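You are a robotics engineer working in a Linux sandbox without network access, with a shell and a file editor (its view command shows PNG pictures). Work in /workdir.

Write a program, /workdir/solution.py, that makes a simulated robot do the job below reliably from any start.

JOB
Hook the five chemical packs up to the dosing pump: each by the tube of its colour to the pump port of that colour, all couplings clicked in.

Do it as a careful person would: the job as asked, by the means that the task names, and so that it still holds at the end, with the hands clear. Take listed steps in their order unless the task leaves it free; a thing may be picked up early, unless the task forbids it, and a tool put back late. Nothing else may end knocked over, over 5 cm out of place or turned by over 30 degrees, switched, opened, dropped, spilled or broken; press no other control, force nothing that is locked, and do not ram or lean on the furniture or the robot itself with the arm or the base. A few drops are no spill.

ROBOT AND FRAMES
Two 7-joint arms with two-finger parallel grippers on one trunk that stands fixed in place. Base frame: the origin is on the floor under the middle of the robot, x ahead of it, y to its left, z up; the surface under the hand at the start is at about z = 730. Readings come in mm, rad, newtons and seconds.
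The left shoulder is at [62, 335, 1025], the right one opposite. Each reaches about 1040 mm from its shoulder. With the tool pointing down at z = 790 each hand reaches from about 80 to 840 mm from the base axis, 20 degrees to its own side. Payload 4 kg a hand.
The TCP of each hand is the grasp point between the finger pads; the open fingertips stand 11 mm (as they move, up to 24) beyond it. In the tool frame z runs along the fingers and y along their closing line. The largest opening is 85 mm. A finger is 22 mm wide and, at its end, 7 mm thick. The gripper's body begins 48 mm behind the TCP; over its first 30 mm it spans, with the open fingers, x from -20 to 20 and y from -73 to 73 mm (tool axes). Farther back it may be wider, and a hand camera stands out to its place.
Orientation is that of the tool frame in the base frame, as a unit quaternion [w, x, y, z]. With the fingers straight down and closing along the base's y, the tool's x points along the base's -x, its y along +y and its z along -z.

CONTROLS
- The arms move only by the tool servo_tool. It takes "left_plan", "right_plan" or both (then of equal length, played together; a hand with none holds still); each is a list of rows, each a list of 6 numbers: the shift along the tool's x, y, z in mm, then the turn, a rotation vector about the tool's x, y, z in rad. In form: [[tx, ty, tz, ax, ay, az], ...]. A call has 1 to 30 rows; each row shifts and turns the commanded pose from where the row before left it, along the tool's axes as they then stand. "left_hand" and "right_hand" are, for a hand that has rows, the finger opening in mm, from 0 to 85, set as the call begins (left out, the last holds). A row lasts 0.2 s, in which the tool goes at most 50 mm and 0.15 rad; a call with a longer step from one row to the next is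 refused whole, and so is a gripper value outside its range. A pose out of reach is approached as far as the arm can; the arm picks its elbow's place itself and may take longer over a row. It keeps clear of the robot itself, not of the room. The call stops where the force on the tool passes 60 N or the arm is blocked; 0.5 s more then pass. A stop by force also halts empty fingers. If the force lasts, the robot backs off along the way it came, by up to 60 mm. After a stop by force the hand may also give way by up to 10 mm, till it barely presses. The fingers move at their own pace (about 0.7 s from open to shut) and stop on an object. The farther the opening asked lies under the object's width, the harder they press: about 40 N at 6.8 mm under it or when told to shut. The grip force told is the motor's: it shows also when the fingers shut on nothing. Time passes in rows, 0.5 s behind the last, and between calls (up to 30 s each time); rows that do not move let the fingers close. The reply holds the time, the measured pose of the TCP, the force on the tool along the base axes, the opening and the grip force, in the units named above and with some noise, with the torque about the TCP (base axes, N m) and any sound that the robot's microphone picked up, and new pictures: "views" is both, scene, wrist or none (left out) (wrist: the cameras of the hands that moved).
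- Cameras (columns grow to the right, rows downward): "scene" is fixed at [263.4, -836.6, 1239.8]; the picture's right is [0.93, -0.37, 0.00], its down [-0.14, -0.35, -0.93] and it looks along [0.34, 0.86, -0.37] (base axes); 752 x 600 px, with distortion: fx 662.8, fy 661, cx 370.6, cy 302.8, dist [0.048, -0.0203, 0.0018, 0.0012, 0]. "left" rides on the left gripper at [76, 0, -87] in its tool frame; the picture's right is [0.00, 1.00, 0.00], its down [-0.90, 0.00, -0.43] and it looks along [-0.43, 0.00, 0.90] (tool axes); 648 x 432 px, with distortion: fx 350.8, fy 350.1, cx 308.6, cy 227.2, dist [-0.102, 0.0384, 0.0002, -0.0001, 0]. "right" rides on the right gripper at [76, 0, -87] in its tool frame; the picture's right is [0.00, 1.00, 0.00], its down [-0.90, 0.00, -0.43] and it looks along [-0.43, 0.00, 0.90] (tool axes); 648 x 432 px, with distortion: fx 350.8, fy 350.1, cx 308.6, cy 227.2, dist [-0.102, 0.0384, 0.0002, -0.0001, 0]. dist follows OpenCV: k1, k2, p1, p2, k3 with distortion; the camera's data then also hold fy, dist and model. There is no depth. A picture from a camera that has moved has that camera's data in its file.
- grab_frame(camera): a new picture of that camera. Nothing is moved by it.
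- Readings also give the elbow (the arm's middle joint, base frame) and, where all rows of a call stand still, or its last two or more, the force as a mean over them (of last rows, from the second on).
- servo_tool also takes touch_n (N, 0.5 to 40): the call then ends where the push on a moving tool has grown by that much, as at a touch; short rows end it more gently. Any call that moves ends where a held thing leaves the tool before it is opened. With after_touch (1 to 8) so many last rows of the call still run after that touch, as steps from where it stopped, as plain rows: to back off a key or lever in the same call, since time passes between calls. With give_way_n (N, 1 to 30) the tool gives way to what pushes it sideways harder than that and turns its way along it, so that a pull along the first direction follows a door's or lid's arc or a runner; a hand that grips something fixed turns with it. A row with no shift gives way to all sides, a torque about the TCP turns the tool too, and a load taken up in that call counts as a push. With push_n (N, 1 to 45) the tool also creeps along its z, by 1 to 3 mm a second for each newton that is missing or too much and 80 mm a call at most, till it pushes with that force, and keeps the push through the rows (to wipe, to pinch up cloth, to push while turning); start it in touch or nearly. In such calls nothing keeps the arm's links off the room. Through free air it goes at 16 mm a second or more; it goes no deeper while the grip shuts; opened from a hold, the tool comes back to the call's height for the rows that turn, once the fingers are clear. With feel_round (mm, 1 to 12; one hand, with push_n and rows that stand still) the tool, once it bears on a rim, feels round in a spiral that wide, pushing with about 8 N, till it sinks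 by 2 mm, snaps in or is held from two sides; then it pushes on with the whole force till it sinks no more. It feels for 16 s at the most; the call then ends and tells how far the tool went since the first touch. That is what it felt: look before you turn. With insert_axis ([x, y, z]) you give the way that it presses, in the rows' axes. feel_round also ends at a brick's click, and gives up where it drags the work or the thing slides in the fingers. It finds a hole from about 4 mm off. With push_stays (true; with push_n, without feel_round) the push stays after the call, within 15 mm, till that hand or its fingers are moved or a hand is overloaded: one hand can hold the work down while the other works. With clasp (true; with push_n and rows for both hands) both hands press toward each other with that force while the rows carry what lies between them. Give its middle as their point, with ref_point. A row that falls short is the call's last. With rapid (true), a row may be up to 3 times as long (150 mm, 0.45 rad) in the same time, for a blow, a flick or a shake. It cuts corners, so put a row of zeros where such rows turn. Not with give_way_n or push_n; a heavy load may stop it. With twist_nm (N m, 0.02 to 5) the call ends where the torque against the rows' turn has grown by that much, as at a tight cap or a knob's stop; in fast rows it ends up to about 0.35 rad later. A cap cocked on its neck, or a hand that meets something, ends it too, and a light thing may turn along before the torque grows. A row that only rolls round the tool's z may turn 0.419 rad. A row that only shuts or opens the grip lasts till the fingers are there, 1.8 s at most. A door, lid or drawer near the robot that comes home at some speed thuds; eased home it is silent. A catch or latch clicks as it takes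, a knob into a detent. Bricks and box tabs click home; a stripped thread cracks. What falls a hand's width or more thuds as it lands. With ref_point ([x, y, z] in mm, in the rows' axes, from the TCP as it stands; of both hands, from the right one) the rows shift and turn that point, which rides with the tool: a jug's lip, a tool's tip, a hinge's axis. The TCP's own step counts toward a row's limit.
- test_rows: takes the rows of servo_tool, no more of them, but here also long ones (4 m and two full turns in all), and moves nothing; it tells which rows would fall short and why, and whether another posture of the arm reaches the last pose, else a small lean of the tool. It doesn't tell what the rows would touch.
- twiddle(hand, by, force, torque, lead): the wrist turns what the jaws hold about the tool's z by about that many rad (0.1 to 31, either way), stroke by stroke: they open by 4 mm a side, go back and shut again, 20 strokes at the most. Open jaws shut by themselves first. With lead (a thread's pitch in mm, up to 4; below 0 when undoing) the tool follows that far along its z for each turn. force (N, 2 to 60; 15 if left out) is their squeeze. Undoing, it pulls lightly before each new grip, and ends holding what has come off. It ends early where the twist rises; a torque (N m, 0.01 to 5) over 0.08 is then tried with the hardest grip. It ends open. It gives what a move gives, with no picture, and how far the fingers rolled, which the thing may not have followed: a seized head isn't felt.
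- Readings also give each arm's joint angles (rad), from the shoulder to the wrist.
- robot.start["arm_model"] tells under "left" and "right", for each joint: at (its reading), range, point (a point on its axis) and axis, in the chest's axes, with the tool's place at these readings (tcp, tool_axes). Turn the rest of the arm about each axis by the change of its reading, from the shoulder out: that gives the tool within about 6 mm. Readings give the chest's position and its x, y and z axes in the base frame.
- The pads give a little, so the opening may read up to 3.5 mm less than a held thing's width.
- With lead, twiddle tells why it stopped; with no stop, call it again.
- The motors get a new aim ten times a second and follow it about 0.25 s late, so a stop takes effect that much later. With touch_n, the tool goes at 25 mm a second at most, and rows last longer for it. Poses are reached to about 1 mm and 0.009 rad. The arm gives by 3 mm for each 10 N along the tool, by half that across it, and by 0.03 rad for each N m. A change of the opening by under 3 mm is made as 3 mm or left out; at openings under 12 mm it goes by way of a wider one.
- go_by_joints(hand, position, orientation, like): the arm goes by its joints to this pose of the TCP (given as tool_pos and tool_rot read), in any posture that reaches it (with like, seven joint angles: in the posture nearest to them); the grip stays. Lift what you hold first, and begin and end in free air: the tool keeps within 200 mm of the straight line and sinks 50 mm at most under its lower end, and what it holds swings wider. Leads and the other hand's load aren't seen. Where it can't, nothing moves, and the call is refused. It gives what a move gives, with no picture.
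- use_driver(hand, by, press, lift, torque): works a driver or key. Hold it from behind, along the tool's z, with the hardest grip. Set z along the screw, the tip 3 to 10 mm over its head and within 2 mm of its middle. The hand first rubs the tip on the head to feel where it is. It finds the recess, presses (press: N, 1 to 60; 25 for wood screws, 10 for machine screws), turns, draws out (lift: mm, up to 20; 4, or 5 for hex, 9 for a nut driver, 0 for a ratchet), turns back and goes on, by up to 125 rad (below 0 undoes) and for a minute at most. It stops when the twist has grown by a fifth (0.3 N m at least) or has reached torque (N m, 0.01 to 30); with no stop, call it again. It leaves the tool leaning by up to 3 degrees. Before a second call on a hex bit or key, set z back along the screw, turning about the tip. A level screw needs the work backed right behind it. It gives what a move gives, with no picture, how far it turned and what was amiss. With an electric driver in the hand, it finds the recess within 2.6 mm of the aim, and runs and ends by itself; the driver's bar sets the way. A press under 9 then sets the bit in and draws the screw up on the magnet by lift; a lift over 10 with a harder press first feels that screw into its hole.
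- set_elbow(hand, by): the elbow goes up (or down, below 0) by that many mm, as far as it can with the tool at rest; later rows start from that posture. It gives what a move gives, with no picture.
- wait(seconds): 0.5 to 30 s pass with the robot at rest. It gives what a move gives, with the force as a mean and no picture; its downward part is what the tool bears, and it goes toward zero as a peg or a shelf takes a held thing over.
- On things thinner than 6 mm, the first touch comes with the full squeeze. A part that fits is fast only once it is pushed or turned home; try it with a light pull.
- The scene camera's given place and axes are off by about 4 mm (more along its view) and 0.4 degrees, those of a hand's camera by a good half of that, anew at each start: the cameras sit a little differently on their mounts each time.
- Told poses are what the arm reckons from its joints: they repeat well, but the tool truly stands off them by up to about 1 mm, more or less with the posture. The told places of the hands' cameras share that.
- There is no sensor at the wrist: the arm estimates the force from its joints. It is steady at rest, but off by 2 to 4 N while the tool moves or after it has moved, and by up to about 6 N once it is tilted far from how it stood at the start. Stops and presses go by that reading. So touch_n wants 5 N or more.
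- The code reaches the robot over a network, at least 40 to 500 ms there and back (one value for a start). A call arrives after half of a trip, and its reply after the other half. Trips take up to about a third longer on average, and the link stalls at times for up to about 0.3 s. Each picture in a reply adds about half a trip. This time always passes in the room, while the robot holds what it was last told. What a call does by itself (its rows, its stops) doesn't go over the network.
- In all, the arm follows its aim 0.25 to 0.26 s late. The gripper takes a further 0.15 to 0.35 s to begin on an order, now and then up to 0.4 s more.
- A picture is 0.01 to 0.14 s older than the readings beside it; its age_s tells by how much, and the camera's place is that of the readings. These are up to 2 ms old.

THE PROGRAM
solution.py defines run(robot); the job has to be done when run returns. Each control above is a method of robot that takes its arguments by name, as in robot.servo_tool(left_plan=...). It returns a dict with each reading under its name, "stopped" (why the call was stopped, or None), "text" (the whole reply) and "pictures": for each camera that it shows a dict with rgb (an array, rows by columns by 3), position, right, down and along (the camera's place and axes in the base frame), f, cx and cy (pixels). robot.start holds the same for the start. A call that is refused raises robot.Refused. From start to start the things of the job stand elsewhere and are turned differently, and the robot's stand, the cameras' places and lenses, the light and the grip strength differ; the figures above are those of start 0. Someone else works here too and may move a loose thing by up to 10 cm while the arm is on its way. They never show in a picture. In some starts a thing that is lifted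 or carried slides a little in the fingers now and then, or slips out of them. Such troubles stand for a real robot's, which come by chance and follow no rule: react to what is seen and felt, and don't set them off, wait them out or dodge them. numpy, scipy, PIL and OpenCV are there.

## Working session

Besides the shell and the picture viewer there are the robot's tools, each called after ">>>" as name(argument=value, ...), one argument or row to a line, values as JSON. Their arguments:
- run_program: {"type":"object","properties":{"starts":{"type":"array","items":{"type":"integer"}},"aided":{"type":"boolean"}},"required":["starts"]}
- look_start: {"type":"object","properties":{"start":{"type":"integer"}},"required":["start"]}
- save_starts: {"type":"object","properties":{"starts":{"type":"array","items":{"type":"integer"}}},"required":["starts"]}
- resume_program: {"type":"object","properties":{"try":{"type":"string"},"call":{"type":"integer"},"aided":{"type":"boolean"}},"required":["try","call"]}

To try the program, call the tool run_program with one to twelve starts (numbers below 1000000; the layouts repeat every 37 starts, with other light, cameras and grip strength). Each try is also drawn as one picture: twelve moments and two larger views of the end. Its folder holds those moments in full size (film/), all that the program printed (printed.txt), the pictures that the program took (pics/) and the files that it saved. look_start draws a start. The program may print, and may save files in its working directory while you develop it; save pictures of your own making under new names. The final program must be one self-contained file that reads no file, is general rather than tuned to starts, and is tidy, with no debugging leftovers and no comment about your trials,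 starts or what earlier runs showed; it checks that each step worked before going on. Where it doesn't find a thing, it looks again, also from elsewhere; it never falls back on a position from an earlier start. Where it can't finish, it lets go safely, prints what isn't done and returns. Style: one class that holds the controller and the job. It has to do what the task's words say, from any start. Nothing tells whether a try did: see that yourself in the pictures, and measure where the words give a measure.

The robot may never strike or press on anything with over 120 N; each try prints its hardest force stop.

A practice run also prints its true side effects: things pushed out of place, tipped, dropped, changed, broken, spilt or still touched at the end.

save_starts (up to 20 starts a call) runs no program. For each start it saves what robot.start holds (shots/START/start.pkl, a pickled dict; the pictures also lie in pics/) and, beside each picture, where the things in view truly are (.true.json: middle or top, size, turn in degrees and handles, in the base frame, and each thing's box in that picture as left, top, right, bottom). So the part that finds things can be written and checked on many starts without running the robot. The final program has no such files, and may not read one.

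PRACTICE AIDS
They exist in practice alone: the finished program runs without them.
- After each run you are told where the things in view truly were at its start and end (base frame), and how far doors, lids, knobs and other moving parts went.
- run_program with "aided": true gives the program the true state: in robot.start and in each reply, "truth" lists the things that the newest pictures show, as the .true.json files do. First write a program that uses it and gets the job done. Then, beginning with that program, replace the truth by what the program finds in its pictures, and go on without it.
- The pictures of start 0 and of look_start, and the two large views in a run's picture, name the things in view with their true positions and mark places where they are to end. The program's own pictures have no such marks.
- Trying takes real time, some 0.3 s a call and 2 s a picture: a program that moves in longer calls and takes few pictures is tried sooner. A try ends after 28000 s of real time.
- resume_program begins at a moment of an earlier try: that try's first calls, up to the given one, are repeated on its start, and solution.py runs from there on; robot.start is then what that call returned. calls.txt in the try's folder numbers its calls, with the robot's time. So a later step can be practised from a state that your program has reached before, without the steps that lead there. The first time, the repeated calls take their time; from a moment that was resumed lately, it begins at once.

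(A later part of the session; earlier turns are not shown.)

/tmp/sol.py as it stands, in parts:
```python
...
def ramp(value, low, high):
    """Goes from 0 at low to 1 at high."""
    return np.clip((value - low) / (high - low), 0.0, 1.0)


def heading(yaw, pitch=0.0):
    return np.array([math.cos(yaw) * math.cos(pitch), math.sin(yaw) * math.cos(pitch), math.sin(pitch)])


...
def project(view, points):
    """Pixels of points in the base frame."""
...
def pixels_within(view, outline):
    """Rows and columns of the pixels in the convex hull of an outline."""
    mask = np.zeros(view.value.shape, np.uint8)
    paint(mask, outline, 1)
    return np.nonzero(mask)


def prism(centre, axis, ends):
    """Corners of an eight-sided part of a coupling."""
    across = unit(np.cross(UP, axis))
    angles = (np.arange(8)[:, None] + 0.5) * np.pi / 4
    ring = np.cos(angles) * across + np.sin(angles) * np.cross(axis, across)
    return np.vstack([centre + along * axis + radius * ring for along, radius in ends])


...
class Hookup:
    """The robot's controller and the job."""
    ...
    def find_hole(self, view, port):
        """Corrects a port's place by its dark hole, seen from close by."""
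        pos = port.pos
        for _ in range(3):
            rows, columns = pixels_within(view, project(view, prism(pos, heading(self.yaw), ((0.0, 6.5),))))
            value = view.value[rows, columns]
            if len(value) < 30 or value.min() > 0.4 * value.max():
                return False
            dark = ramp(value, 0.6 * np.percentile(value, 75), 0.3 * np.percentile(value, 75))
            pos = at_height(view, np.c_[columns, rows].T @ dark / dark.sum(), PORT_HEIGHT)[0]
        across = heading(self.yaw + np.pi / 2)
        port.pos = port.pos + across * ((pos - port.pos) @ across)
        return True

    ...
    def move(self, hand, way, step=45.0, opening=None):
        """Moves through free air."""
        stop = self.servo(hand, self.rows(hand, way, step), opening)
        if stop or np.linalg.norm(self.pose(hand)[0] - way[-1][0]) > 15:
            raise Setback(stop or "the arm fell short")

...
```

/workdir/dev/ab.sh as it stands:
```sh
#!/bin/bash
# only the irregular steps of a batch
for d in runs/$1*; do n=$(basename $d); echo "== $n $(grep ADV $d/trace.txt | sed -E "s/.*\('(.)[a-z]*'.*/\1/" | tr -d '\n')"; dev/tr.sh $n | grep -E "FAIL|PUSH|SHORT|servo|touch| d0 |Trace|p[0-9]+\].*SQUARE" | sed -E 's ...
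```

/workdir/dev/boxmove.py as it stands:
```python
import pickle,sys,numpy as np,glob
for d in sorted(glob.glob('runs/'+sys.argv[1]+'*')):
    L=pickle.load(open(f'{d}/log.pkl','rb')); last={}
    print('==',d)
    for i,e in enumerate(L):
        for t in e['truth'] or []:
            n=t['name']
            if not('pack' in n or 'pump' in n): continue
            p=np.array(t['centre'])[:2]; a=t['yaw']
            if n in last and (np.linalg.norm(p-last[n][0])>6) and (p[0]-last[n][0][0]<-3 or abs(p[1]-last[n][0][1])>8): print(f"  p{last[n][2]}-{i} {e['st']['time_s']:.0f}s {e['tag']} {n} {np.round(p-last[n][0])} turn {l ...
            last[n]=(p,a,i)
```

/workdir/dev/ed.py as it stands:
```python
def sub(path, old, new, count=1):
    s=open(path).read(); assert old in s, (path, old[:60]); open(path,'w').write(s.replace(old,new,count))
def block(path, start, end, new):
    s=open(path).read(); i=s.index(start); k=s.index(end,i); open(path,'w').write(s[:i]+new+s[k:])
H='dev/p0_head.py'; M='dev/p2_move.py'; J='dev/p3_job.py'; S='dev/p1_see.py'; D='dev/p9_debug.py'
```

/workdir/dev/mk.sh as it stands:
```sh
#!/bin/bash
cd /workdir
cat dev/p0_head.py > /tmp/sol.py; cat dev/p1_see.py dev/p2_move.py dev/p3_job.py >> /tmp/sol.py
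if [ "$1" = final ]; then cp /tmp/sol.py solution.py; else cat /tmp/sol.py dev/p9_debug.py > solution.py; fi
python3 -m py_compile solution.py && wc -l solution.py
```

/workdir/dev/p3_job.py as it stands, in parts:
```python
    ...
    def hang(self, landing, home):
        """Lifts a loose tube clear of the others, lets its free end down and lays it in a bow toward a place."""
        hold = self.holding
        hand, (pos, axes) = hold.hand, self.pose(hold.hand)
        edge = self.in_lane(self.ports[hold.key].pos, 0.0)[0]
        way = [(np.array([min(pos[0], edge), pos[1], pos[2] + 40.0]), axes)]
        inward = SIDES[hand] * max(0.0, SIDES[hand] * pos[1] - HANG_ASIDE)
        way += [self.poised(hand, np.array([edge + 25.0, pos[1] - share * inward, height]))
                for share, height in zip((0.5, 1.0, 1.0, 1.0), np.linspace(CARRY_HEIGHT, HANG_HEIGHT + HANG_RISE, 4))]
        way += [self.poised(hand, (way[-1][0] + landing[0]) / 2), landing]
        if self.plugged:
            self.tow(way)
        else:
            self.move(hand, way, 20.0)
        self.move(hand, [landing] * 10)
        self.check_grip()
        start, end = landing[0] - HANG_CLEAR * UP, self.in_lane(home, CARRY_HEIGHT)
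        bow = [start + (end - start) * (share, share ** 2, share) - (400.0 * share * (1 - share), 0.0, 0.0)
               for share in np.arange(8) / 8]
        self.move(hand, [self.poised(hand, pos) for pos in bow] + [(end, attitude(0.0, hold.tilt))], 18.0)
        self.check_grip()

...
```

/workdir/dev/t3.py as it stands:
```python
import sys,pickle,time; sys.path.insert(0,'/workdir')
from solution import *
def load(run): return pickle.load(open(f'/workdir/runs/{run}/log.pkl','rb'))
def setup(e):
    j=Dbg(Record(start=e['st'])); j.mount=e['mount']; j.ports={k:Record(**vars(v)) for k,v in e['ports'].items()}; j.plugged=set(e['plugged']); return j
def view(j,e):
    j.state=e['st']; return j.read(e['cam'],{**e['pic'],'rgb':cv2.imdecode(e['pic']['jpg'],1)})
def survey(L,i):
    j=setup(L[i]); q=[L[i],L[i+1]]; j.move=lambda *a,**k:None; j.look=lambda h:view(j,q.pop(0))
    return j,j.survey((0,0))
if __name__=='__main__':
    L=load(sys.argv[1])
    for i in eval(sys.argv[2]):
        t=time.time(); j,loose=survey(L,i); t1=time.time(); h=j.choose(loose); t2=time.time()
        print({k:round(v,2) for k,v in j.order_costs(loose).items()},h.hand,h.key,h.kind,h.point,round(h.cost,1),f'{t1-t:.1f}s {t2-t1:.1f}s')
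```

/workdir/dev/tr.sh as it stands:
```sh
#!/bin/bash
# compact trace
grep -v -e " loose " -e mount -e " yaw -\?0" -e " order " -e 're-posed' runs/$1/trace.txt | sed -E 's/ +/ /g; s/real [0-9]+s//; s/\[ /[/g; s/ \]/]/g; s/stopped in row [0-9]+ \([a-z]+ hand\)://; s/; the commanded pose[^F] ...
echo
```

>>> run_program(
  starts=[1011,1012,1013,1014,1015,1016,1017,1018,1019,1020,1021,1072],
  aided=true,
)

```text
start 1011: the program ran to its end; ended at 1080 s after 471 calls; force stops 0; side effects: none; picture: runs/028_start1011/film.png
truly, at the start (base frame, mm): red tube middle [511.0, 71.0, 737.0]; red coupling middle [642.0, 3.0, 737.0], turned 52.0 degrees; red coupling middle [616.0, -29.0, 738.0], turned 58.0 degrees; yellow tube middle [412.0, -211.0, 733.0]; yellow coupling middle [560.0, -209.0, 737.0], turned 78.0 degrees; yellow coupling middle [547.0, -272.0, 737.0], turned 78.0 degrees; green tube middle [439.0, 144.0, 736.0]; green coupling middle [540.0, 257.0, 737.0], turned 124.0 degrees; green coupling middle [599.0, 145.0, 742.0], turned 100.0 degrees; blue tube middle [520.0, 134.0, 735.0]; blue coupling middle [672.0, 127.0, 737.0], turned 83.0 degrees; blue coupling middle [652.0, 90.0, 737.0], turned 82.0 degrees; purple tube middle [507.0, -104.0, 733.0]; purple coupling middle [655.0, -119.0, 737.0], turned 72.0 degrees; purple coupling middle [635.0, -180.0, 737.0], turned 72.0 degrees
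truly, at the end (base frame, mm): red tube middle [604.0, 190.0, 762.0]; red coupling middle [721.0, 351.0, 775.0], turned 97.0 degrees; red coupling middle [722.0, 44.0, 774.0], turned 90.0 degrees; yellow tube middle [601.0, 106.0, 763.0]; yellow coupling middle [724.0, 264.0, 774.0], turned 93.0 degrees; yellow coupling middle [722.0, -55.0, 775.0], turned 86.0 degrees; green tube middle [610.0, 2.0, 776.0]; green coupling middle [724.0, 161.0, 775.0], turned -87.0 degrees; green coupling middle [724.0, -156.0, 774.0], turned -92.0 degrees; blue tube middle [619.0, -140.0, 761.0]; blue coupling middle [725.0, -7.0, 775.0], turned -87.0 degrees; blue coupling middle [725.0, -269.0, 775.0], turned -92.0 degrees; purple tube middle [595.0, -241.0, 751.0]; purple coupling middle [725.0, -107.0, 775.0], turned 91.0 degrees; purple coupling middle [725.0, -372.0, 775.0], turned 89.0 degrees; nozzle board middle [484.0, 580.0, 740.0], turned -90.0 degrees
truly, parts that move: waffle iron lid turns from 0 (shut) to 100 (open) degrees: 100 at the start, 100 to 100 on the way, 100 at the end
plugged 10 tried 4 real 2694s

start 1012: the program ran to its end; ended at 992 s after 414 calls; force stops 0; side effects: none; picture: runs/028_start1012/film.png
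truly, at the start (base frame, mm): red tube middle [400.0, -53.0, 733.0]; red coupling middle [547.0, -32.0, 737.0], turned 86.0 degrees; red coupling middle [542.0, -95.0, 737.0], turned 86.0 degrees; yellow tube middle [410.0, -386.0, 733.0]; yellow coupling middle [550.0, -337.0, 737.0], turned 97.0 degrees; yellow coupling middle [558.0, -400.0, 737.0], turned 97.0 degrees; green tube middle [436.0, 215.0, 735.0]; green coupling middle [556.0, 304.0, 737.0], turned 114.0 degrees; green coupling middle [582.0, 243.0, 738.0], turned 113.0 degrees; blue tube middle [421.0, 185.0, 737.0]; blue coupling middle [559.0, 128.0, 737.0], turned 59.0 degrees; blue coupling middle [521.0, 76.0, 738.0], turned 50.0 degrees; purple tube middle [416.0, -218.0, 733.0]; purple coupling middle [564.0, -207.0, 737.0], turned 82.0 degrees; purple coupling middle [555.0, -271.0, 737.0], turned 82.0 degrees; delimer pack middle [692.0, 120.0, 810.0], turned -90.0 degrees
truly, at the end (base frame, mm): red tube middle [501.0, 163.0, 752.0]; red coupling middle [625.0, 316.0, 775.0], turned 91.0 degrees; red coupling middle [625.0, 9.0, 775.0], turned 88.0 degrees; yellow tube middle [526.0, 61.0, 763.0]; yellow coupling middle [624.0, -91.0, 774.0], turned 87.0 degrees; yellow coupling middle [625.0, 215.0, 775.0], turned 91.0 degrees; green tube middle [503.0, -37.0, 751.0]; green coupling middle [624.0, 119.0, 775.0], turned 92.0 degrees; green coupling middle [625.0, -191.0, 775.0], turned 89.0 degrees; blue tube middle [496.0, -177.0, 753.0]; blue coupling middle [625.0, -42.0, 775.0], turned 91.0 degrees; blue coupling middle [625.0, -313.0, 775.0], turned 90.0 degrees; purple tube middle [496.0, -277.0, 751.0]; purple coupling middle [625.0, -142.0, 775.0], turned 91.0 degrees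; purple coupling middle [625.0, -414.0, 775.0], turned 89.0 degrees; hub spacer middle [506.0, 485.0, 750.0], turned -90.0 degrees
truly, parts that move: waffle iron lid turns from 0 (shut) to 100 (open) degrees: 100 at the start, 100 to 100 on the way, 100 at the end
plugged 10 tried 0 real 2320s

start 1013: the program ran to its end; ended at 1068 s after 445 calls; force stops 0; side effects: none; picture: runs/028_start1013/film.png
truly, at the start (base frame, mm): red tube middle [433.0, -57.0, 734.0]; red coupling middle [578.0, -27.0, 737.0], turned 92.0 degrees; red coupling middle [578.0, -84.0, 737.0], turned 91.0 degrees; yellow tube middle [387.0, -324.0, 733.0]; yellow coupling middle [523.0, -264.0, 737.0], turned 101.0 degrees; yellow coupling middle [535.0, -327.0, 737.0], turned 101.0 degrees; green tube middle [389.0, 274.0, 733.0]; green coupling middle [537.0, 264.0, 737.0], turned 74.0 degrees; green coupling middle [519.0, 202.0, 737.0], turned 74.0 degrees; blue tube middle [437.0, 133.0, 733.0]; blue coupling middle [583.0, 158.0, 737.0], turned 87.0 degrees; blue coupling middle [580.0, 94.0, 737.0], turned 87.0 degrees; purple tube middle [407.0, -120.0, 735.0]; purple coupling middle [550.0, -147.0, 738.0], turned 71.0 degrees; purple coupling middle [536.0, -193.0, 737.0], turned 70.0 degrees; delimer pack middle [742.0, 120.0, 810.0], turned -90.0 degrees
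truly, at the end (base frame, mm): red tube middle [570.0, 156.0, 762.0]; red coupling middle [674.0, 309.0, 775.0], turned -86.0 degrees; red coupling middle [675.0, 1.0, 775.0], turned -92.0 degrees; yellow tube middle [551.0, 56.0, 766.0]; yellow coupling middle [675.0, 215.0, 775.0], turned 90.0 degrees; yellow coupling middle [675.0, -100.0, 775.0], turned 90.0 degrees; green tube middle [553.0, -41.0, 751.0]; green coupling middle [674.0, 119.0, 775.0], turned 93.0 degrees; green coupling middle [674.0, -199.0, 775.0], turned 88.0 degrees; blue tube middle [545.0, -185.0, 753.0]; blue coupling middle [675.0, -50.0, 775.0], turned 91.0 degrees; blue coupling middle [675.0, -320.0, 775.0], turned 89.0 degrees; purple tube middle [544.0, -283.0, 752.0]; purple coupling middle [675.0, -150.0, 775.0], turned 91.0 degrees; purple coupling middle [675.0, -415.0, 775.0], turned 89.0 degrees; thumb nut middle [479.0, 492.0, 750.0], turned 90.0 degrees
truly, parts that move: waffle iron lid turns from 0 (shut) to 100 (open) degrees: 100 at the start, 100 to 100 on the way, 100 at the end
plugged 10 tried 1 real 2495s

start 1014: the program ran to its end; ended at 1067 s after 448 calls; force stops 0; side effects: none; picture: runs/028_start1014/film.png
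truly, at the start (base frame, mm): red tube middle [424.0, -130.0, 735.0]; red coupling middle [555.0, -70.0, 737.0], turned 103.0 degrees; red coupling middle [574.0, -124.0, 738.0], turned 100.0 degrees; yellow tube middle [408.0, -411.0, 733.0]; yellow coupling middle [543.0, -350.0, 737.0], turned 102.0 degrees; yellow coupling middle [557.0, -413.0, 737.0], turned 102.0 degrees; green tube middle [306.0, 68.0, 733.0]; green coupling middle [448.0, 107.0, 737.0], turned 93.0 degrees; green coupling middle [453.0, 44.0, 738.0], turned 92.0 degrees; blue tube middle [422.0, 43.0, 733.0]; blue coupling middle [558.0, 101.0, 737.0], turned 101.0 degrees; blue coupling middle [570.0, 38.0, 737.0], turned 101.0 degrees; purple tube middle [430.0, -210.0, 733.0]; purple coupling middle [580.0, -227.0, 737.0], turned 76.0 degrees; purple coupling middle [555.0, -284.0, 737.0], turned 71.0 degrees; rinse aid pack middle [692.0, -370.0, 810.0], turned -90.0 degrees
truly, at the end (base frame, mm): red tube middle [502.0, 104.0, 753.0]; red coupling middle [624.0, 261.0, 775.0], turned 92.0 degrees; red coupling middle [625.0, -49.0, 775.0], turned 89.0 degrees; yellow tube middle [502.0, 8.0, 756.0]; yellow coupling middle [625.0, 165.0, 775.0], turned 90.0 degrees; yellow coupling middle [625.0, -149.0, 775.0], turned 89.0 degrees; green tube middle [504.0, -88.0, 750.0]; green coupling middle [625.0, 70.0, 775.0], turned 91.0 degrees; green coupling middle [624.0, -249.0, 775.0], turned 87.0 degrees; blue tube middle [495.0, -232.0, 751.0]; blue coupling middle [625.0, -100.0, 775.0], turned 91.0 degrees; blue coupling middle [625.0, -369.0, 775.0], turned 87.0 degrees; purple tube middle [495.0, -334.0, 752.0]; purple coupling middle [625.0, -200.0, 775.0], turned 90.0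 degrees; purple coupling middle [625.0, -465.0, 775.0], turned 90.0 degrees; hub spacer middle [506.0, 435.0, 750.0], turned -90.0 degrees
truly, parts that move: waffle iron lid turns from 0 (shut) to 100 (open) degrees: 100 at the start, 100 to 100 on the way, 100 at the end
plugged 10 tried 0 real 2439s

start 1015: the program ran to its end; ended at 1234 s after 643 calls; force stops 0; side effects: none; picture: runs/028_start1015/film.png
truly, at the start (base frame, mm): red tube middle [481.0, 78.0, 735.0]; red coupling middle [624.0, 55.0, 737.0], turned 71.0 degrees; red coupling middle [613.0, 12.0, 737.0], turned 73.0 degrees; yellow tube middle [407.0, -213.0, 733.0]; yellow coupling middle [555.0, -211.0, 737.0], turned 79.0 degrees; yellow coupling middle [542.0, -273.0, 737.0], turned 79.0 degrees; green tube middle [415.0, 267.0, 733.0]; green coupling middle [557.0, 310.0, 737.0], turned 94.0 degrees; green coupling middle [562.0, 246.0, 737.0], turned 94.0 degrees; blue tube middle [449.0, 110.0, 736.0]; blue coupling middle [573.0, 188.0, 737.0], turned 112.0 degrees; blue coupling middle [598.0, 125.0, 738.0], turned 107.0 degrees; purple tube middle [406.0, -44.0, 733.0]; purple coupling middle [553.0, -64.0, 737.0], turned 70.0 degrees; purple coupling middle [531.0, -124.0, 737.0], turned 70.0 degrees; delimer pack middle [725.0, 162.0, 810.0], turned -93.0 degrees
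truly, at the end (base frame, mm): red tube middle [571.0, 192.0, 757.0]; red coupling middle [675.0, 50.0, 775.0], turned 89.0 degrees; red coupling middle [674.0, 359.0, 775.0], turned 93.0 degrees; yellow tube middle [554.0, 105.0, 748.0]; yellow coupling middle [674.0, 265.0, 775.0], turned 92.0 degrees; yellow coupling middle [674.0, -50.0, 774.0], turned 87.0 degrees; green tube middle [542.0, -17.0, 752.0]; green coupling middle [664.0, 138.0, 775.0], turned 105.0 degrees; green coupling middle [674.0, -150.0, 775.0], turned 87.0 degrees; blue tube middle [544.0, -135.0, 752.0]; blue coupling middle [674.0, -1.0, 774.0], turned 92.0 degrees; blue coupling middle [675.0, -269.0, 775.0], turned 89.0 degrees; purple tube middle [546.0, -238.0, 751.0]; purple coupling middle [675.0, -101.0, 775.0], turned 92.0 degrees; purple coupling middle [675.0, -373.0, 775.0], turned 89.0 degrees; thumb nut middle [479.0, 542.0, 750.0], turned 90.0 degrees
truly, parts that move: waffle iron lid turns from 0 (shut) to 100 (open) degrees: 100 at the start, 100 to 100 on the way, 100 at the end
plugged 10 tried 6 real 3090s

start 1016: the program ran to its end; ended at 890 s after 403 calls; force stops 0; side effects: none; picture: runs/028_start1016/film.png
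truly, at the start (base frame, mm): red tube middle [454.0, 31.0, 733.0]; red coupling middle [582.0, 104.0, 737.0], turned 107.0 degrees; red coupling middle [602.0, 43.0, 737.0], turned 107.0 degrees; yellow tube middle [453.0, -294.0, 733.0]; yellow coupling middle [577.0, -213.0, 737.0], turned 111.0 degrees; yellow coupling middle [600.0, -272.0, 737.0], turned 111.0 degrees; green tube middle [422.0, 243.0, 735.0]; green coupling middle [529.0, 346.0, 737.0], turned 121.0 degrees; green coupling middle [563.0, 292.0, 737.0], turned 124.0 degrees; blue tube middle [382.0, 199.0, 735.0]; blue coupling middle [520.0, 153.0, 738.0], turned 62.0 degrees; blue coupling middle [503.0, 118.0, 737.0], turned 67.0 degrees; purple tube middle [489.0, -121.0, 733.0]; purple coupling middle [612.0, -38.0, 737.0], turned 112.0 degrees; purple coupling middle [636.0, -97.0, 737.0], turned 112.0 degrees; delimer pack middle [738.0, 218.0, 810.0], turned -88.0 degrees
truly, at the end (base frame, mm): red tube middle [552.0, 256.0, 752.0]; red coupling middle [675.0, 410.0, 775.0], turned 91.0 degrees; red coupling middle [674.0, 101.0, 775.0], turned 89.0 degrees; yellow tube middle [578.0, 158.0, 763.0]; yellow coupling middle [675.0, 1.0, 775.0], turned 88.0 degrees; yellow coupling middle [675.0, 315.0, 775.0], turned 90.0 degrees; green tube middle [553.0, 58.0, 751.0]; green coupling middle [674.0, 216.0, 774.0], turned 94.0 degrees; green coupling middle [675.0, -99.0, 775.0], turned 89.0 degrees; blue tube middle [545.0, -82.0, 752.0]; blue coupling middle [675.0, 50.0, 775.0], turned 91.0 degrees; blue coupling middle [675.0, -214.0, 775.0], turned 89.0 degrees; purple tube middle [544.0, -183.0, 751.0]; purple coupling middle [674.0, -50.0, 774.0], turned 92.0 degrees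; purple coupling middle [675.0, -315.0, 775.0], turned 89.0 degrees; hub spacer middle [556.0, 585.0, 750.0], turned -90.0 degrees
truly, parts that move: waffle iron lid turns from 0 (shut) to 100 (open) degrees: 100 at the start, 100 to 100 on the way, 100 at the end
plugged 10 tried 1 real 2018s

start 1017: the program ran to its end; ended at 1184 s after 466 calls; force stops 0; side effects: none; picture: runs/028_start1017/film.png
truly, at the start (base frame, mm): red tube middle [426.0, -102.0, 736.0]; red coupling middle [523.0, 17.0, 738.0], turned 129.0 degrees; red coupling middle [562.0, -50.0, 738.0], turned 127.0 degrees; yellow tube middle [346.0, -257.0, 733.0]; yellow coupling middle [486.0, -305.0, 737.0], turned 59.0 degrees; yellow coupling middle [453.0, -359.0, 737.0], turned 59.0 degrees; green tube middle [330.0, 290.0, 733.0]; green coupling middle [478.0, 284.0, 737.0], turned 75.0 degrees; green coupling middle [462.0, 222.0, 737.0], turned 75.0 degrees; blue tube middle [409.0, 169.0, 733.0]; blue coupling middle [549.0, 122.0, 737.0], turned 59.0 degrees; blue coupling middle [517.0, 67.0, 737.0], turned 59.0 degrees; purple tube middle [426.0, -84.0, 736.0]; purple coupling middle [554.0, -152.0, 739.0], turned 50.0 degrees; purple coupling middle [531.0, -188.0, 737.0], turned 56.0 degrees
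truly, at the end (base frame, mm): red tube middle [503.0, 162.0, 752.0]; red coupling middle [624.0, 326.0, 775.0], turned 92.0 degrees; red coupling middle [625.0, 9.0, 775.0], turned 89.0 degrees; yellow tube middle [501.0, 65.0, 755.0]; yellow coupling middle [625.0, 219.0, 775.0], turned 91.0 degrees; yellow coupling middle [625.0, -91.0, 775.0], turned 88.0 degrees; green tube middle [501.0, -34.0, 754.0]; green coupling middle [625.0, 120.0, 775.0], turned 91.0 degrees; green coupling middle [624.0, -190.0, 774.0], turned 88.0 degrees; blue tube middle [495.0, -177.0, 753.0]; blue coupling middle [624.0, -42.0, 775.0], turned 93.0 degrees; blue coupling middle [625.0, -312.0, 775.0], turned 88.0 degrees; purple tube middle [496.0, -276.0, 752.0]; purple coupling middle [625.0, -141.0, 775.0], turned 90.0 degrees; purple coupling middle [625.0, -415.0, 775.0], turned 90.0 degrees; thumb nut middle [429.0, 492.0, 750.0], turned 90.0 degrees
truly, parts that move: waffle iron lid turns from 0 (shut) to 100 (open) degrees: 100 at the start, 100 to 100 on the way, 100 at the end
plugged 10 tried 1 real 2614s

start 1018: the program ran to its end; ended at 1072 s after 487 calls; force stops 0; side effects: none; picture: runs/028_start1018/film.png
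truly, at the start (base frame, mm): red tube middle [530.0, -148.0, 733.0]; red coupling middle [639.0, -47.0, 737.0], turned 121.0 degrees; red coupling middle [671.0, -102.0, 737.0], turned 120.0 degrees; yellow tube middle [532.0, -398.0, 733.0]; yellow coupling middle [678.0, -371.0, 737.0], turned 88.0 degrees; yellow coupling middle [676.0, -435.0, 737.0], turned 88.0 degrees; green tube middle [479.0, 112.0, 736.0]; green coupling middle [578.0, 218.0, 737.0], turned 122.0 degrees; green coupling middle [614.0, 175.0, 738.0], turned 129.0 degrees; blue tube middle [489.0, 72.0, 735.0]; blue coupling middle [640.0, 93.0, 737.0], turned 84.0 degrees; blue coupling middle [619.0, -9.0, 738.0], turned 71.0 degrees; purple tube middle [486.0, -300.0, 733.0]; purple coupling middle [606.0, -214.0, 737.0], turned 113.0 degrees; purple coupling middle [632.0, -273.0, 737.0], turned 113.0 degrees
truly, at the end (base frame, mm): red tube middle [602.0, 106.0, 753.0]; red coupling middle [725.0, 260.0, 775.0], turned 91.0 degrees; red coupling middle [725.0, -49.0, 775.0], turned 88.0 degrees; yellow tube middle [602.0, 9.0, 759.0]; yellow coupling middle [725.0, 165.0, 775.0], turned 91.0 degrees; yellow coupling middle [725.0, -149.0, 775.0], turned 88.0 degrees; green tube middle [616.0, -88.0, 757.0]; green coupling middle [724.0, 69.0, 775.0], turned 94.0 degrees; green coupling middle [723.0, -250.0, 773.0], turned 90.0 degrees; blue tube middle [595.0, -226.0, 756.0]; blue coupling middle [724.0, -100.0, 775.0], turned 91.0 degrees; blue coupling middle [724.0, -369.0, 775.0], turned 87.0 degrees; purple tube middle [595.0, -333.0, 753.0]; purple coupling middle [725.0, -200.0, 775.0], turned 90.0 degrees; purple coupling middle [725.0, -465.0, 775.0], turned 90.0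 degrees; drive nozzle middle [445.0, 480.0, 746.0], turned 90.0 degrees
truly, parts that move: waffle iron lid turns from 0 (shut) to 100 (open) degrees: 100 at the start, 100 to 100 on the way, 100 at the end
plugged 10 tried 2 real 2582s

start 1019: the program ran to its end; ended at 773 s after 381 calls; force stops 0; side effects: none; picture: runs/028_start1019/film.png
truly, at the start (base frame, mm): red tube middle [390.0, -25.0, 733.0]; red coupling middle [527.0, 31.0, 737.0], turned 101.0 degrees; red coupling middle [535.0, -20.0, 737.0], turned 106.0 degrees; yellow tube middle [417.0, -220.0, 733.0]; yellow coupling middle [560.0, -259.0, 737.0], turned 63.0 degrees; yellow coupling middle [531.0, -315.0, 737.0], turned 62.0 degrees; green tube middle [435.0, 229.0, 733.0]; green coupling middle [543.0, 331.0, 737.0], turned 121.0 degrees; green coupling middle [576.0, 276.0, 737.0], turned 121.0 degrees; blue tube middle [310.0, 55.0, 733.0]; blue coupling middle [443.0, 119.0, 737.0], turned 103.0 degrees; blue coupling middle [458.0, 57.0, 737.0], turned 103.0 degrees; purple tube middle [359.0, -73.0, 736.0]; purple coupling middle [498.0, -117.0, 738.0], turned 60.0 degrees; purple coupling middle [485.0, -142.0, 737.0], turned 74.0 degrees; rinse aid pack middle [692.0, -220.0, 810.0], turned -90.0 degrees
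truly, at the end (base frame, mm): red tube middle [501.0, 258.0, 751.0]; red coupling middle [625.0, 410.0, 775.0], turned 91.0 degrees; red coupling middle [625.0, 106.0, 775.0], turned 89.0 degrees; yellow tube middle [501.0, 160.0, 755.0]; yellow coupling middle [625.0, 315.0, 775.0], turned 90.0 degrees; yellow coupling middle [625.0, 6.0, 775.0], turned 89.0 degrees; green tube middle [503.0, 64.0, 754.0]; green coupling middle [625.0, 220.0, 775.0], turned 90.0 degrees; green coupling middle [625.0, -94.0, 775.0], turned 89.0 degrees; blue tube middle [496.0, -82.0, 752.0]; blue coupling middle [625.0, 56.0, 775.0], turned 91.0 degrees; blue coupling middle [625.0, -219.0, 775.0], turned 89.0 degrees; purple tube middle [496.0, -183.0, 752.0]; purple coupling middle [625.0, -44.0, 775.0], turned 91.0 degrees; purple coupling middle [625.0, -315.0, 775.0], turned 90.0 degrees; thumb nut middle [429.0, 592.0, 750.0], turned 90.0 degrees
truly, parts that move: waffle iron lid turns from 0 (shut) to 100 (open) degrees: 100 at the start, 100 to 100 on the way, 100 at the end
plugged 10 tried 0 real 1811s

start 1020: the program ran to its end; ended at 1020 s after 476 calls; force stops 0; side effects: none; picture: runs/028_start1020/film.png
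truly, at the start (base frame, mm): red tube middle [389.0, -22.0, 733.0]; red coupling middle [537.0, -8.0, 737.0], turned 83.0 degrees; red coupling middle [529.0, -71.0, 737.0], turned 83.0 degrees; yellow tube middle [423.0, -310.0, 733.0]; yellow coupling middle [571.0, -314.0, 737.0], turned 76.0 degrees; yellow coupling middle [555.0, -376.0, 737.0], turned 76.0 degrees; green tube middle [302.0, 303.0, 732.0]; green coupling middle [449.0, 318.0, 737.0], turned 83.0 degrees; green coupling middle [442.0, 255.0, 737.0], turned 83.0 degrees; blue tube middle [397.0, 185.0, 733.0]; blue coupling middle [543.0, 209.0, 737.0], turned 87.0 degrees; blue coupling middle [539.0, 145.0, 737.0], turned 87.0 degrees; purple tube middle [414.0, -162.0, 733.0]; purple coupling middle [558.0, -127.0, 737.0], turned 91.0 degrees; purple coupling middle [560.0, -191.0, 737.0], turned 91.0 degrees
truly, at the end (base frame, mm): red tube middle [502.0, 205.0, 752.0]; red coupling middle [625.0, 360.0, 775.0], turned 91.0 degrees; red coupling middle [625.0, 51.0, 775.0], turned 89.0 degrees; yellow tube middle [502.0, 107.0, 753.0]; yellow coupling middle [625.0, 265.0, 775.0], turned 91.0 degrees; yellow coupling middle [624.0, -49.0, 775.0], turned 87.0 degrees; green tube middle [504.0, 6.0, 757.0]; green coupling middle [625.0, 165.0, 775.0], turned 91.0 degrees; green coupling middle [625.0, -149.0, 775.0], turned 90.0 degrees; blue tube middle [496.0, -132.0, 749.0]; blue coupling middle [625.0, 0.0, 775.0], turned 91.0 degrees; blue coupling middle [624.0, -269.0, 775.0], turned 87.0 degrees; purple tube middle [494.0, -236.0, 752.0]; purple coupling middle [622.0, -100.0, 774.0], turned 92.0 degrees; purple coupling middle [625.0, -369.0, 775.0], turned 89.0 degrees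; hub spacer middle [506.0, 535.0, 750.0], turned -90.0 degrees
truly, parts that move: waffle iron lid turns from 0 (shut) to 100 (open) degrees: 100 at the start, 100 to 100 on the way, 100 at the end
plugged 10 tried 0 real 2373s

start 1021: the program ran to its end; ended at 873 s after 409 calls; force stops 0; side effects: none; picture: runs/028_start1021/film.png
truly, at the start (base frame, mm): red tube middle [409.0, -15.0, 733.0]; red coupling middle [562.0, -35.0, 737.0], turned 73.0 degrees; red coupling middle [531.0, -90.0, 737.0], turned 74.0 degrees; yellow tube middle [431.0, -320.0, 733.0]; yellow coupling middle [578.0, -335.0, 737.0], turned 72.0 degrees; yellow coupling middle [558.0, -396.0, 737.0], turned 72.0 degrees; green tube middle [345.0, 256.0, 733.0]; green coupling middle [493.0, 248.0, 737.0], turned 74.0 degrees; green coupling middle [475.0, 186.0, 737.0], turned 74.0 degrees; blue tube middle [397.0, 107.0, 735.0]; blue coupling middle [530.0, 133.0, 739.0], turned -67.0 degrees; blue coupling middle [529.0, 51.0, 738.0], turned -121.0 degrees; purple tube middle [374.0, -156.0, 733.0]; purple coupling middle [521.0, -135.0, 737.0], turned 86.0 degrees; purple coupling middle [516.0, -199.0, 737.0], turned 86.0 degrees; delimer pack middle [682.0, 110.0, 810.0], turned -94.0 degrees
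truly, at the end (base frame, mm): red tube middle [503.0, 152.0, 754.0]; red coupling middle [624.0, 310.0, 775.0], turned 91.0 degrees; red coupling middle [625.0, -6.0, 775.0], turned 90.0 degrees; yellow tube middle [504.0, 54.0, 751.0]; yellow coupling middle [624.0, 215.0, 775.0], turned 92.0 degrees; yellow coupling middle [625.0, -106.0, 775.0], turned 88.0 degrees; green tube middle [503.0, -48.0, 754.0]; green coupling middle [625.0, 109.0, 775.0], turned 92.0 degrees; green coupling middle [625.0, -206.0, 775.0], turned 88.0 degrees; blue tube middle [520.0, -189.0, 759.0]; blue coupling middle [625.0, -57.0, 775.0], turned -87.0 degrees; blue coupling middle [625.0, -317.0, 775.0], turned -91.0 degrees; purple tube middle [495.0, -290.0, 751.0]; purple coupling middle [625.0, -157.0, 775.0], turned 91.0 degrees; purple coupling middle [625.0, -420.0, 775.0], turned 90.0 degrees; thumb nut middle [429.0, 492.0, 750.0], turned 90.0 degrees
truly, parts that move: waffle iron lid turns from 0 (shut) to 100 (open) degrees: 100 at the start, 100 to 100 on the way, 100 at the end
plugged 10 tried 0 real 2049s

start 1072: the program ran to its end; ended at 1006 s after 481 calls; force stops 0; side effects: none; picture: runs/028_start1072/film.png
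truly, at the start (base frame, mm): red tube middle [395.0, 36.0, 733.0]; red coupling middle [540.0, 6.0, 737.0], turned 66.0 degrees; red coupling middle [514.0, -52.0, 737.0], turned 66.0 degrees; yellow tube middle [405.0, -295.0, 733.0]; yellow coupling middle [547.0, -252.0, 737.0], turned 94.0 degrees; yellow coupling middle [552.0, -316.0, 737.0], turned 94.0 degrees; green tube middle [389.0, 236.0, 735.0]; green coupling middle [502.0, 341.0, 737.0], turned 122.0 degrees; green coupling middle [544.0, 237.0, 737.0], turned 102.0 degrees; blue tube middle [367.0, 223.0, 737.0]; blue coupling middle [467.0, 116.0, 738.0], turned 32.0 degrees; blue coupling middle [426.0, 88.0, 738.0], turned 33.0 degrees; purple tube middle [398.0, -115.0, 733.0]; purple coupling middle [544.0, -138.0, 737.0], turned 69.0 degrees; purple coupling middle [521.0, -198.0, 737.0], turned 69.0 degrees; delimer pack middle [692.0, 170.0, 810.0], turned -90.0 degrees
truly, at the end (base frame, mm): red tube middle [501.0, 205.0, 751.0]; red coupling middle [624.0, 359.0, 775.0], turned 92.0 degrees; red coupling middle [625.0, 51.0, 775.0], turned 88.0 degrees; yellow tube middle [502.0, 102.0, 753.0]; yellow coupling middle [624.0, 265.0, 774.0], turned 91.0 degrees; yellow coupling middle [625.0, -49.0, 775.0], turned 90.0 degrees; green tube middle [529.0, 12.0, 768.0]; green coupling middle [624.0, 169.0, 775.0], turned -88.0 degrees; green coupling middle [625.0, -149.0, 775.0], turned -93.0 degrees; blue tube middle [496.0, -130.0, 751.0]; blue coupling middle [625.0, 0.0, 775.0], turned 90.0 degrees; blue coupling middle [625.0, -266.0, 775.0], turned 88.0 degrees; purple tube middle [494.0, -234.0, 750.0]; purple coupling middle [624.0, -100.0, 774.0], turned 93.0 degrees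; purple coupling middle [624.0, -364.0, 775.0], turned 88.0 degrees; thumb nut middle [429.0, 542.0, 750.0], turned 90.0 degrees
truly, parts that move: waffle iron lid turns from 0 (shut) to 100 (open) degrees: 100 at the start, 100 to 100 on the way, 100 at the end
plugged 10 tried 1 real 2622s
```

```bash
cd /workdir; dev/ab.sh 028 230 2>&1 | sed 's/|true [-+0-9.]*//g' | head -90; python3 dev/boxmove.py 028 2>&1 | grep -B1 "^ " ; grep -h "PUSH" runs/028_start*/trace.txt | sed 's/^\[[^]]*\]//' | awk '{print $2,$3}' | sort | uniq -c
```

```text
== 028_start1011 rryyppbbbgggggg
[556s p54] L blue pump tube [694 119] c11 |take tube d0 y60 o19 c9.8 w4.3 p1.4|touch 7.0 [7.5 -8.2 -9.8]|touch 7.0 [4.7 -3.6 -5.7]|touch 6.0 [0.3 -0.1 9.] |FAIL: the tube is caught
[758s p72] L green pack tube [545 85 739] c5.3  |FAIL: the coupling is harder to get at than it seemed
[774s p75] L green pack tube [545 84] c5.3 |take upR d0 y-64 o20 c37|touch 6.0 [0.1 -0.6 12] |FAIL: something is under the fingers
[798s p78] R green pump tube [570 89] c5.2 |take tube d0 y87 o19 c5.2 w4.3 p0.3 
[852s p82] L green pack T [582 114] c0.8 |take T d1 y43 o28 c0.4 w14 p7.7|touch 7.0 [1. -0.3 -31]|touch 7.0 [-0.3 0.1 -26] |FAIL: the tube is caught
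== 028_start1012 ppbggrrbbyy
[266s p26] R blue pack T [519 76] c0.1 |take T d1 y-40 o28 c0.1 w14 p0.0|lean +2 s-0.7|  2 False end [-2 0 -4]|lean -9 s0.1| ok
[708s p63] R blue pump tube [523 -143] c11 |take tube d0 y41 o15 c4.8 w5.2 p0.4 
== 028_start1013 pggpprrbbyy
[142s p12] R purple pack T [534 -193] c0.1 |take T d1 y-19 o28 c0.1 w14 p0.0|lean +2 s0.1|  2 False end [-2 1 -5]|lean -10 s-0.2|  2 False end [-1 0 -2]|lean -4 s-1.1|  2 False end [-6 0 0] |FAIL: the
== 028_start1014 ggrrrbbyypppp
[365s p33] R red pump T [474 -45] c4.3 |take tube d0 y-72 o19 c4.9 w4.3 p-1.2 
[898s p79] R purple pump tube [516 -326] c4.6 |take tube d0 y41 o19 c4.4 w4.8 p0.0 
[950s p83] R purple pump T [535 -217] c4.3 |take tube d0 y41 o19 c4.4 w4.1 p-0.5 
== 028_start1015 yyyyppbbggrrrrrrrrrrrrr
[196s p19] L yellow pack tube [545 264] c4.5 |take tube d0 y67 o19 c4.4 w3.9 p-2.0 
[239s p23] L yellow pack tube [577 311] c4.3 |take tube d0 y60 o19 c4.3 w4.4 p5.2 
[711s p76] L red pack tube [666 19] c4.4 |take tube d0 y-36 o19 c4.3 w3.9 p3.6 
[754s p80] R red pump tube [546 -101] c5.6 |take tube d0 y-82 o11 c6.9|touch 6.0 [0.1 -0.3 4.1] w4.4 p-13|touch 7.0 [18 38 -37]|touch 7.0 [16 35 -33] |FAIL: the tube is caught
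[800s p84] L red pump tube [652 -0.4 740] c7.8 |take tube d0 y11 o19 c17|touch 6.0 [1.2 -0.4 15] |FAIL: something is under the fingers
[824s p89] L red pack tube [653 -6.2] c10 |take tube d0 y-8 o19 c10 w3.9 p-0.4|touch 7.0 [16 39 -0.4]|touch 7.0 [14 35 -0.9] |FAIL: the tube is caught
[875s p95] L red pump tube [599 -13 739] c5.0 |take tube d0 y25 o11 c9.3 w4.4 p-17 
[913s p99] L red pack T [565 -2.3] c5.5 |take T d1 y54 o20 c6.7|touch 6.0 [0.1 -2.4 8.8] |FAIL: something is under the fingers
[934s p103] L red pump tube [593 -16] c5.8 |take tube d0 y23 o19 c5.7 w4.8 p-12 
[972s p107] L red pump T [578 -38] c2.9  |FAIL: the coupling is harder to get at than it seemed
[986s p110] L red pump T [578 -37] c4.1 |take T d1 y35 o28 c21 w14 p-6.2|servo left  the held thing left the toolF [-1.1 0.6 -0.5] w 0.0 [567 -48 787]|touch 7.0 [0.4 0.8 -13]|grip 0.0 [567 -49 801] |FAIL: the fingers do not hold w
[1018s p115] L red pack tube [562 14] c4.2 |take tube d0 y45 o19 c4.4 w3.9 p1.0 
[1135s p126] L red pump tube [553 171] c4.8 |take tube d0 y-73 o19 c5.3 w4.4 p-12|touch 6.0 [0.1 0.2 3.7]
== 028_start1016 ppbbggrrryy
[641s p61] L red pump T [562 141] c1.0 |take T d1 y-48 o28 c0.2 w12 p-5.6|servo left  the held thing left the toolF [-0.1 -0.9 -0.8] w 0.0 [550 150 777]|touch 7.0 [-1.2 -0.3 -64]|grip 0.0 [552 151 842] |FAIL: the fingers do not ho
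== 028_start1017 bbrrrryyggpppp
[400s p33] L red pump tube [504 91] c5.2 |take tube d0 y-50 o19 c5.1 w4.3 p-0.1|touch 6.0 [0.2 -1.3 4.4]
[457s p37] L red pump tube [518 23] c5.2 |take tube d0 y-47 o19 c5.4 w4.3 p-0.1|touch 6.0 [0.4 -0.6 4.6]
[734s p62] L green pack T [480 284] c0.1 |take T d1 y-17 o28 c0.1 w14 p0.0|hang bend -1.0 yaw -5 tilt 74 at [570 -159 1350]|lean +1 s-0.0|  2 False end [-5 0 -2]|lean -8 s-1.7| ok
[927s p78] R purple pack tube [503 -83] c13 |take tube d0 y-63 o19 c8.2|touch 6.0 [0.3 -0.2 2.9] w4.3 p-0.1|touch 6.0 [-0.2 -0. 4.7]
[986s p82] R purple pack T [549 -152] c8.5  |FAIL: the coupling is harder to get at than it seemed
== 028_start1018 gggrrbbyyppp
[199s p19] R green pump T [528 -91] c0.9 |take T d1 y-55 o28 c0.8 w16 p0.0|lean -1 s0.1| touch 7.0 [23 0.7 -5.9]| 2 False end [2 1 -6]|lean -14 s-1.1 |FAIL: the coupling has turned in the fingers
[768s p76] R purple pump T [603 -214] c0.1 |take T d1 y24 o28 c0.1 w14 p0.0|touch 7.0 [-0.5 -5.5 -74]|lean +8 s-1.8|  2 False end [8 1 0]|lean -10 s1.9|hole False [0. 0. 0.] [733 -202 775]|lean -34 s1
== 028_start1019 pprrbbggyy
== 028_start1020 rrbbbyyppggggg
[334s p33] R blue pack tube [539 -108] c4.3 |take tube d0 y-27 o19 c4.2 w4.3 p1.7 
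[706s p72] L green pack upR [450 316] c3.0 |take upright d0 y-7 o28 c3.0 w14 p-0.2 
[882s p83] R green pump tube [534 -160] c4.5 |take tube d0 y-32 o19 c4.3 w4.1 p10 
[919s p87] R green pump T [536 -112] c0.1 |take tube d0 y-21 o19 c4.2 w4.3 p-0.4 
== 028_start1021 yyppbbggrrr
[678s p68] L red pack T [598 -58] c1.4 |take tube d0 y-33 o19 c4.4|touch 6.0 [-0.6 -0.3 0.6] w4.8 p0.4 
== 028_start1072 pprrbbbbgggyy
[459s p47] R blue pump tube [488 -24] c4.6 |take tube d0 y58 o19 c4.6 w4.3 p-0.2|touch 6.0 [1.9 0.4 8.3]
[514s p51] L blue pump tube [508 111] c5.1 |take tube d0 y62 o19 c5.3 w5.1 p-3.4 
[689s p69] R green pump T [496 -76 740] c4.5 |take T d1 y-85 o20 c4.2 w14 p-7.3|lean -8 s-4.4|  2 False end [-4 1 1]|lean -1 s-4.0|  2 False end [-6 1 -1]|lean -3 s-0.0|  2 False end [-8 3 1] |FAIL: t
== runs/028_start1015
  p80-88 824s survey delimer pack [-8. -9.] turn -90.0->-80.0
    120 (1) True
     10 (2) False
```

```bash
cd /workdir && python3 - <<'E'
import sys; sys.path.insert(0,'dev')
from ed import *
sub(S,'''            if len(value) < 30 or value.min() > 0.4 * value.max():
                return False
            dark = ramp(value, 0.6 * np.percentile(value, 75), 0.3 * np.percentile(value, 75))
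''','''            if len(value) < 30 or value.min() >= 0.45 * np.percentile(value, 75):
                return False
            dark = ramp(value / np.percentile(value, 75), 0.6, 0.3)
''')
sub(J,'''        """Lifts a loose tube clear of the others, lets its free end down and lays it in a bow toward a place."""''',
'''        """Lifts a loose tube clear of the others, lets it swing out, and lays it in a bow toward a place."""''')
sub(J,'''        self.move(hand, [landing] * 10)
''','''        self.move(hand, [landing])
        self.state = self.robot.wait(seconds=2.0)
''')
E
dev/mk.sh && cat > /tmp/t.py <<'E'
import sys,glob; sys.path.insert(0,'/workdir/dev')
from t3 import *
r=[]
for d in sorted(glob.glob('runs/02[68]_start*')):
    for i,e in enumerate(load(d[5:])):
        if e['tag']!='line_up': continue
        j=setup(e); v=view(j,e); port=j.ports[e['hold']['key']]
        rows, columns = pixels_within(v, project(v, prism(port.pos, heading(0), ((0.0, 6.5),))))
        val=v.value[rows,columns]; r.append(val.min()/np.percentile(val,75))
        if not Hookup.find_hole(j,v,port): print('no hole',d,i,r[-1])
print(len(r),np.percentile(r,[0,50,90,99,100]))
E
python3 /tmp/t.py; grep -l "hole False" runs/02[68]*/trace.txt
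```

```text
1352 solution.py
no hole runs/028_start1018 82 0.72286475
272 [0.  0.  0.  0.1 0.7]
runs/028_start1018/trace.txt
```

```bash
cd /workdir && dev/mk.sh final && cp solution.py dev/final_v2.py && awk 'length>120{print NR": "$0}' solution.py
```

```text
1271 solution.py
```

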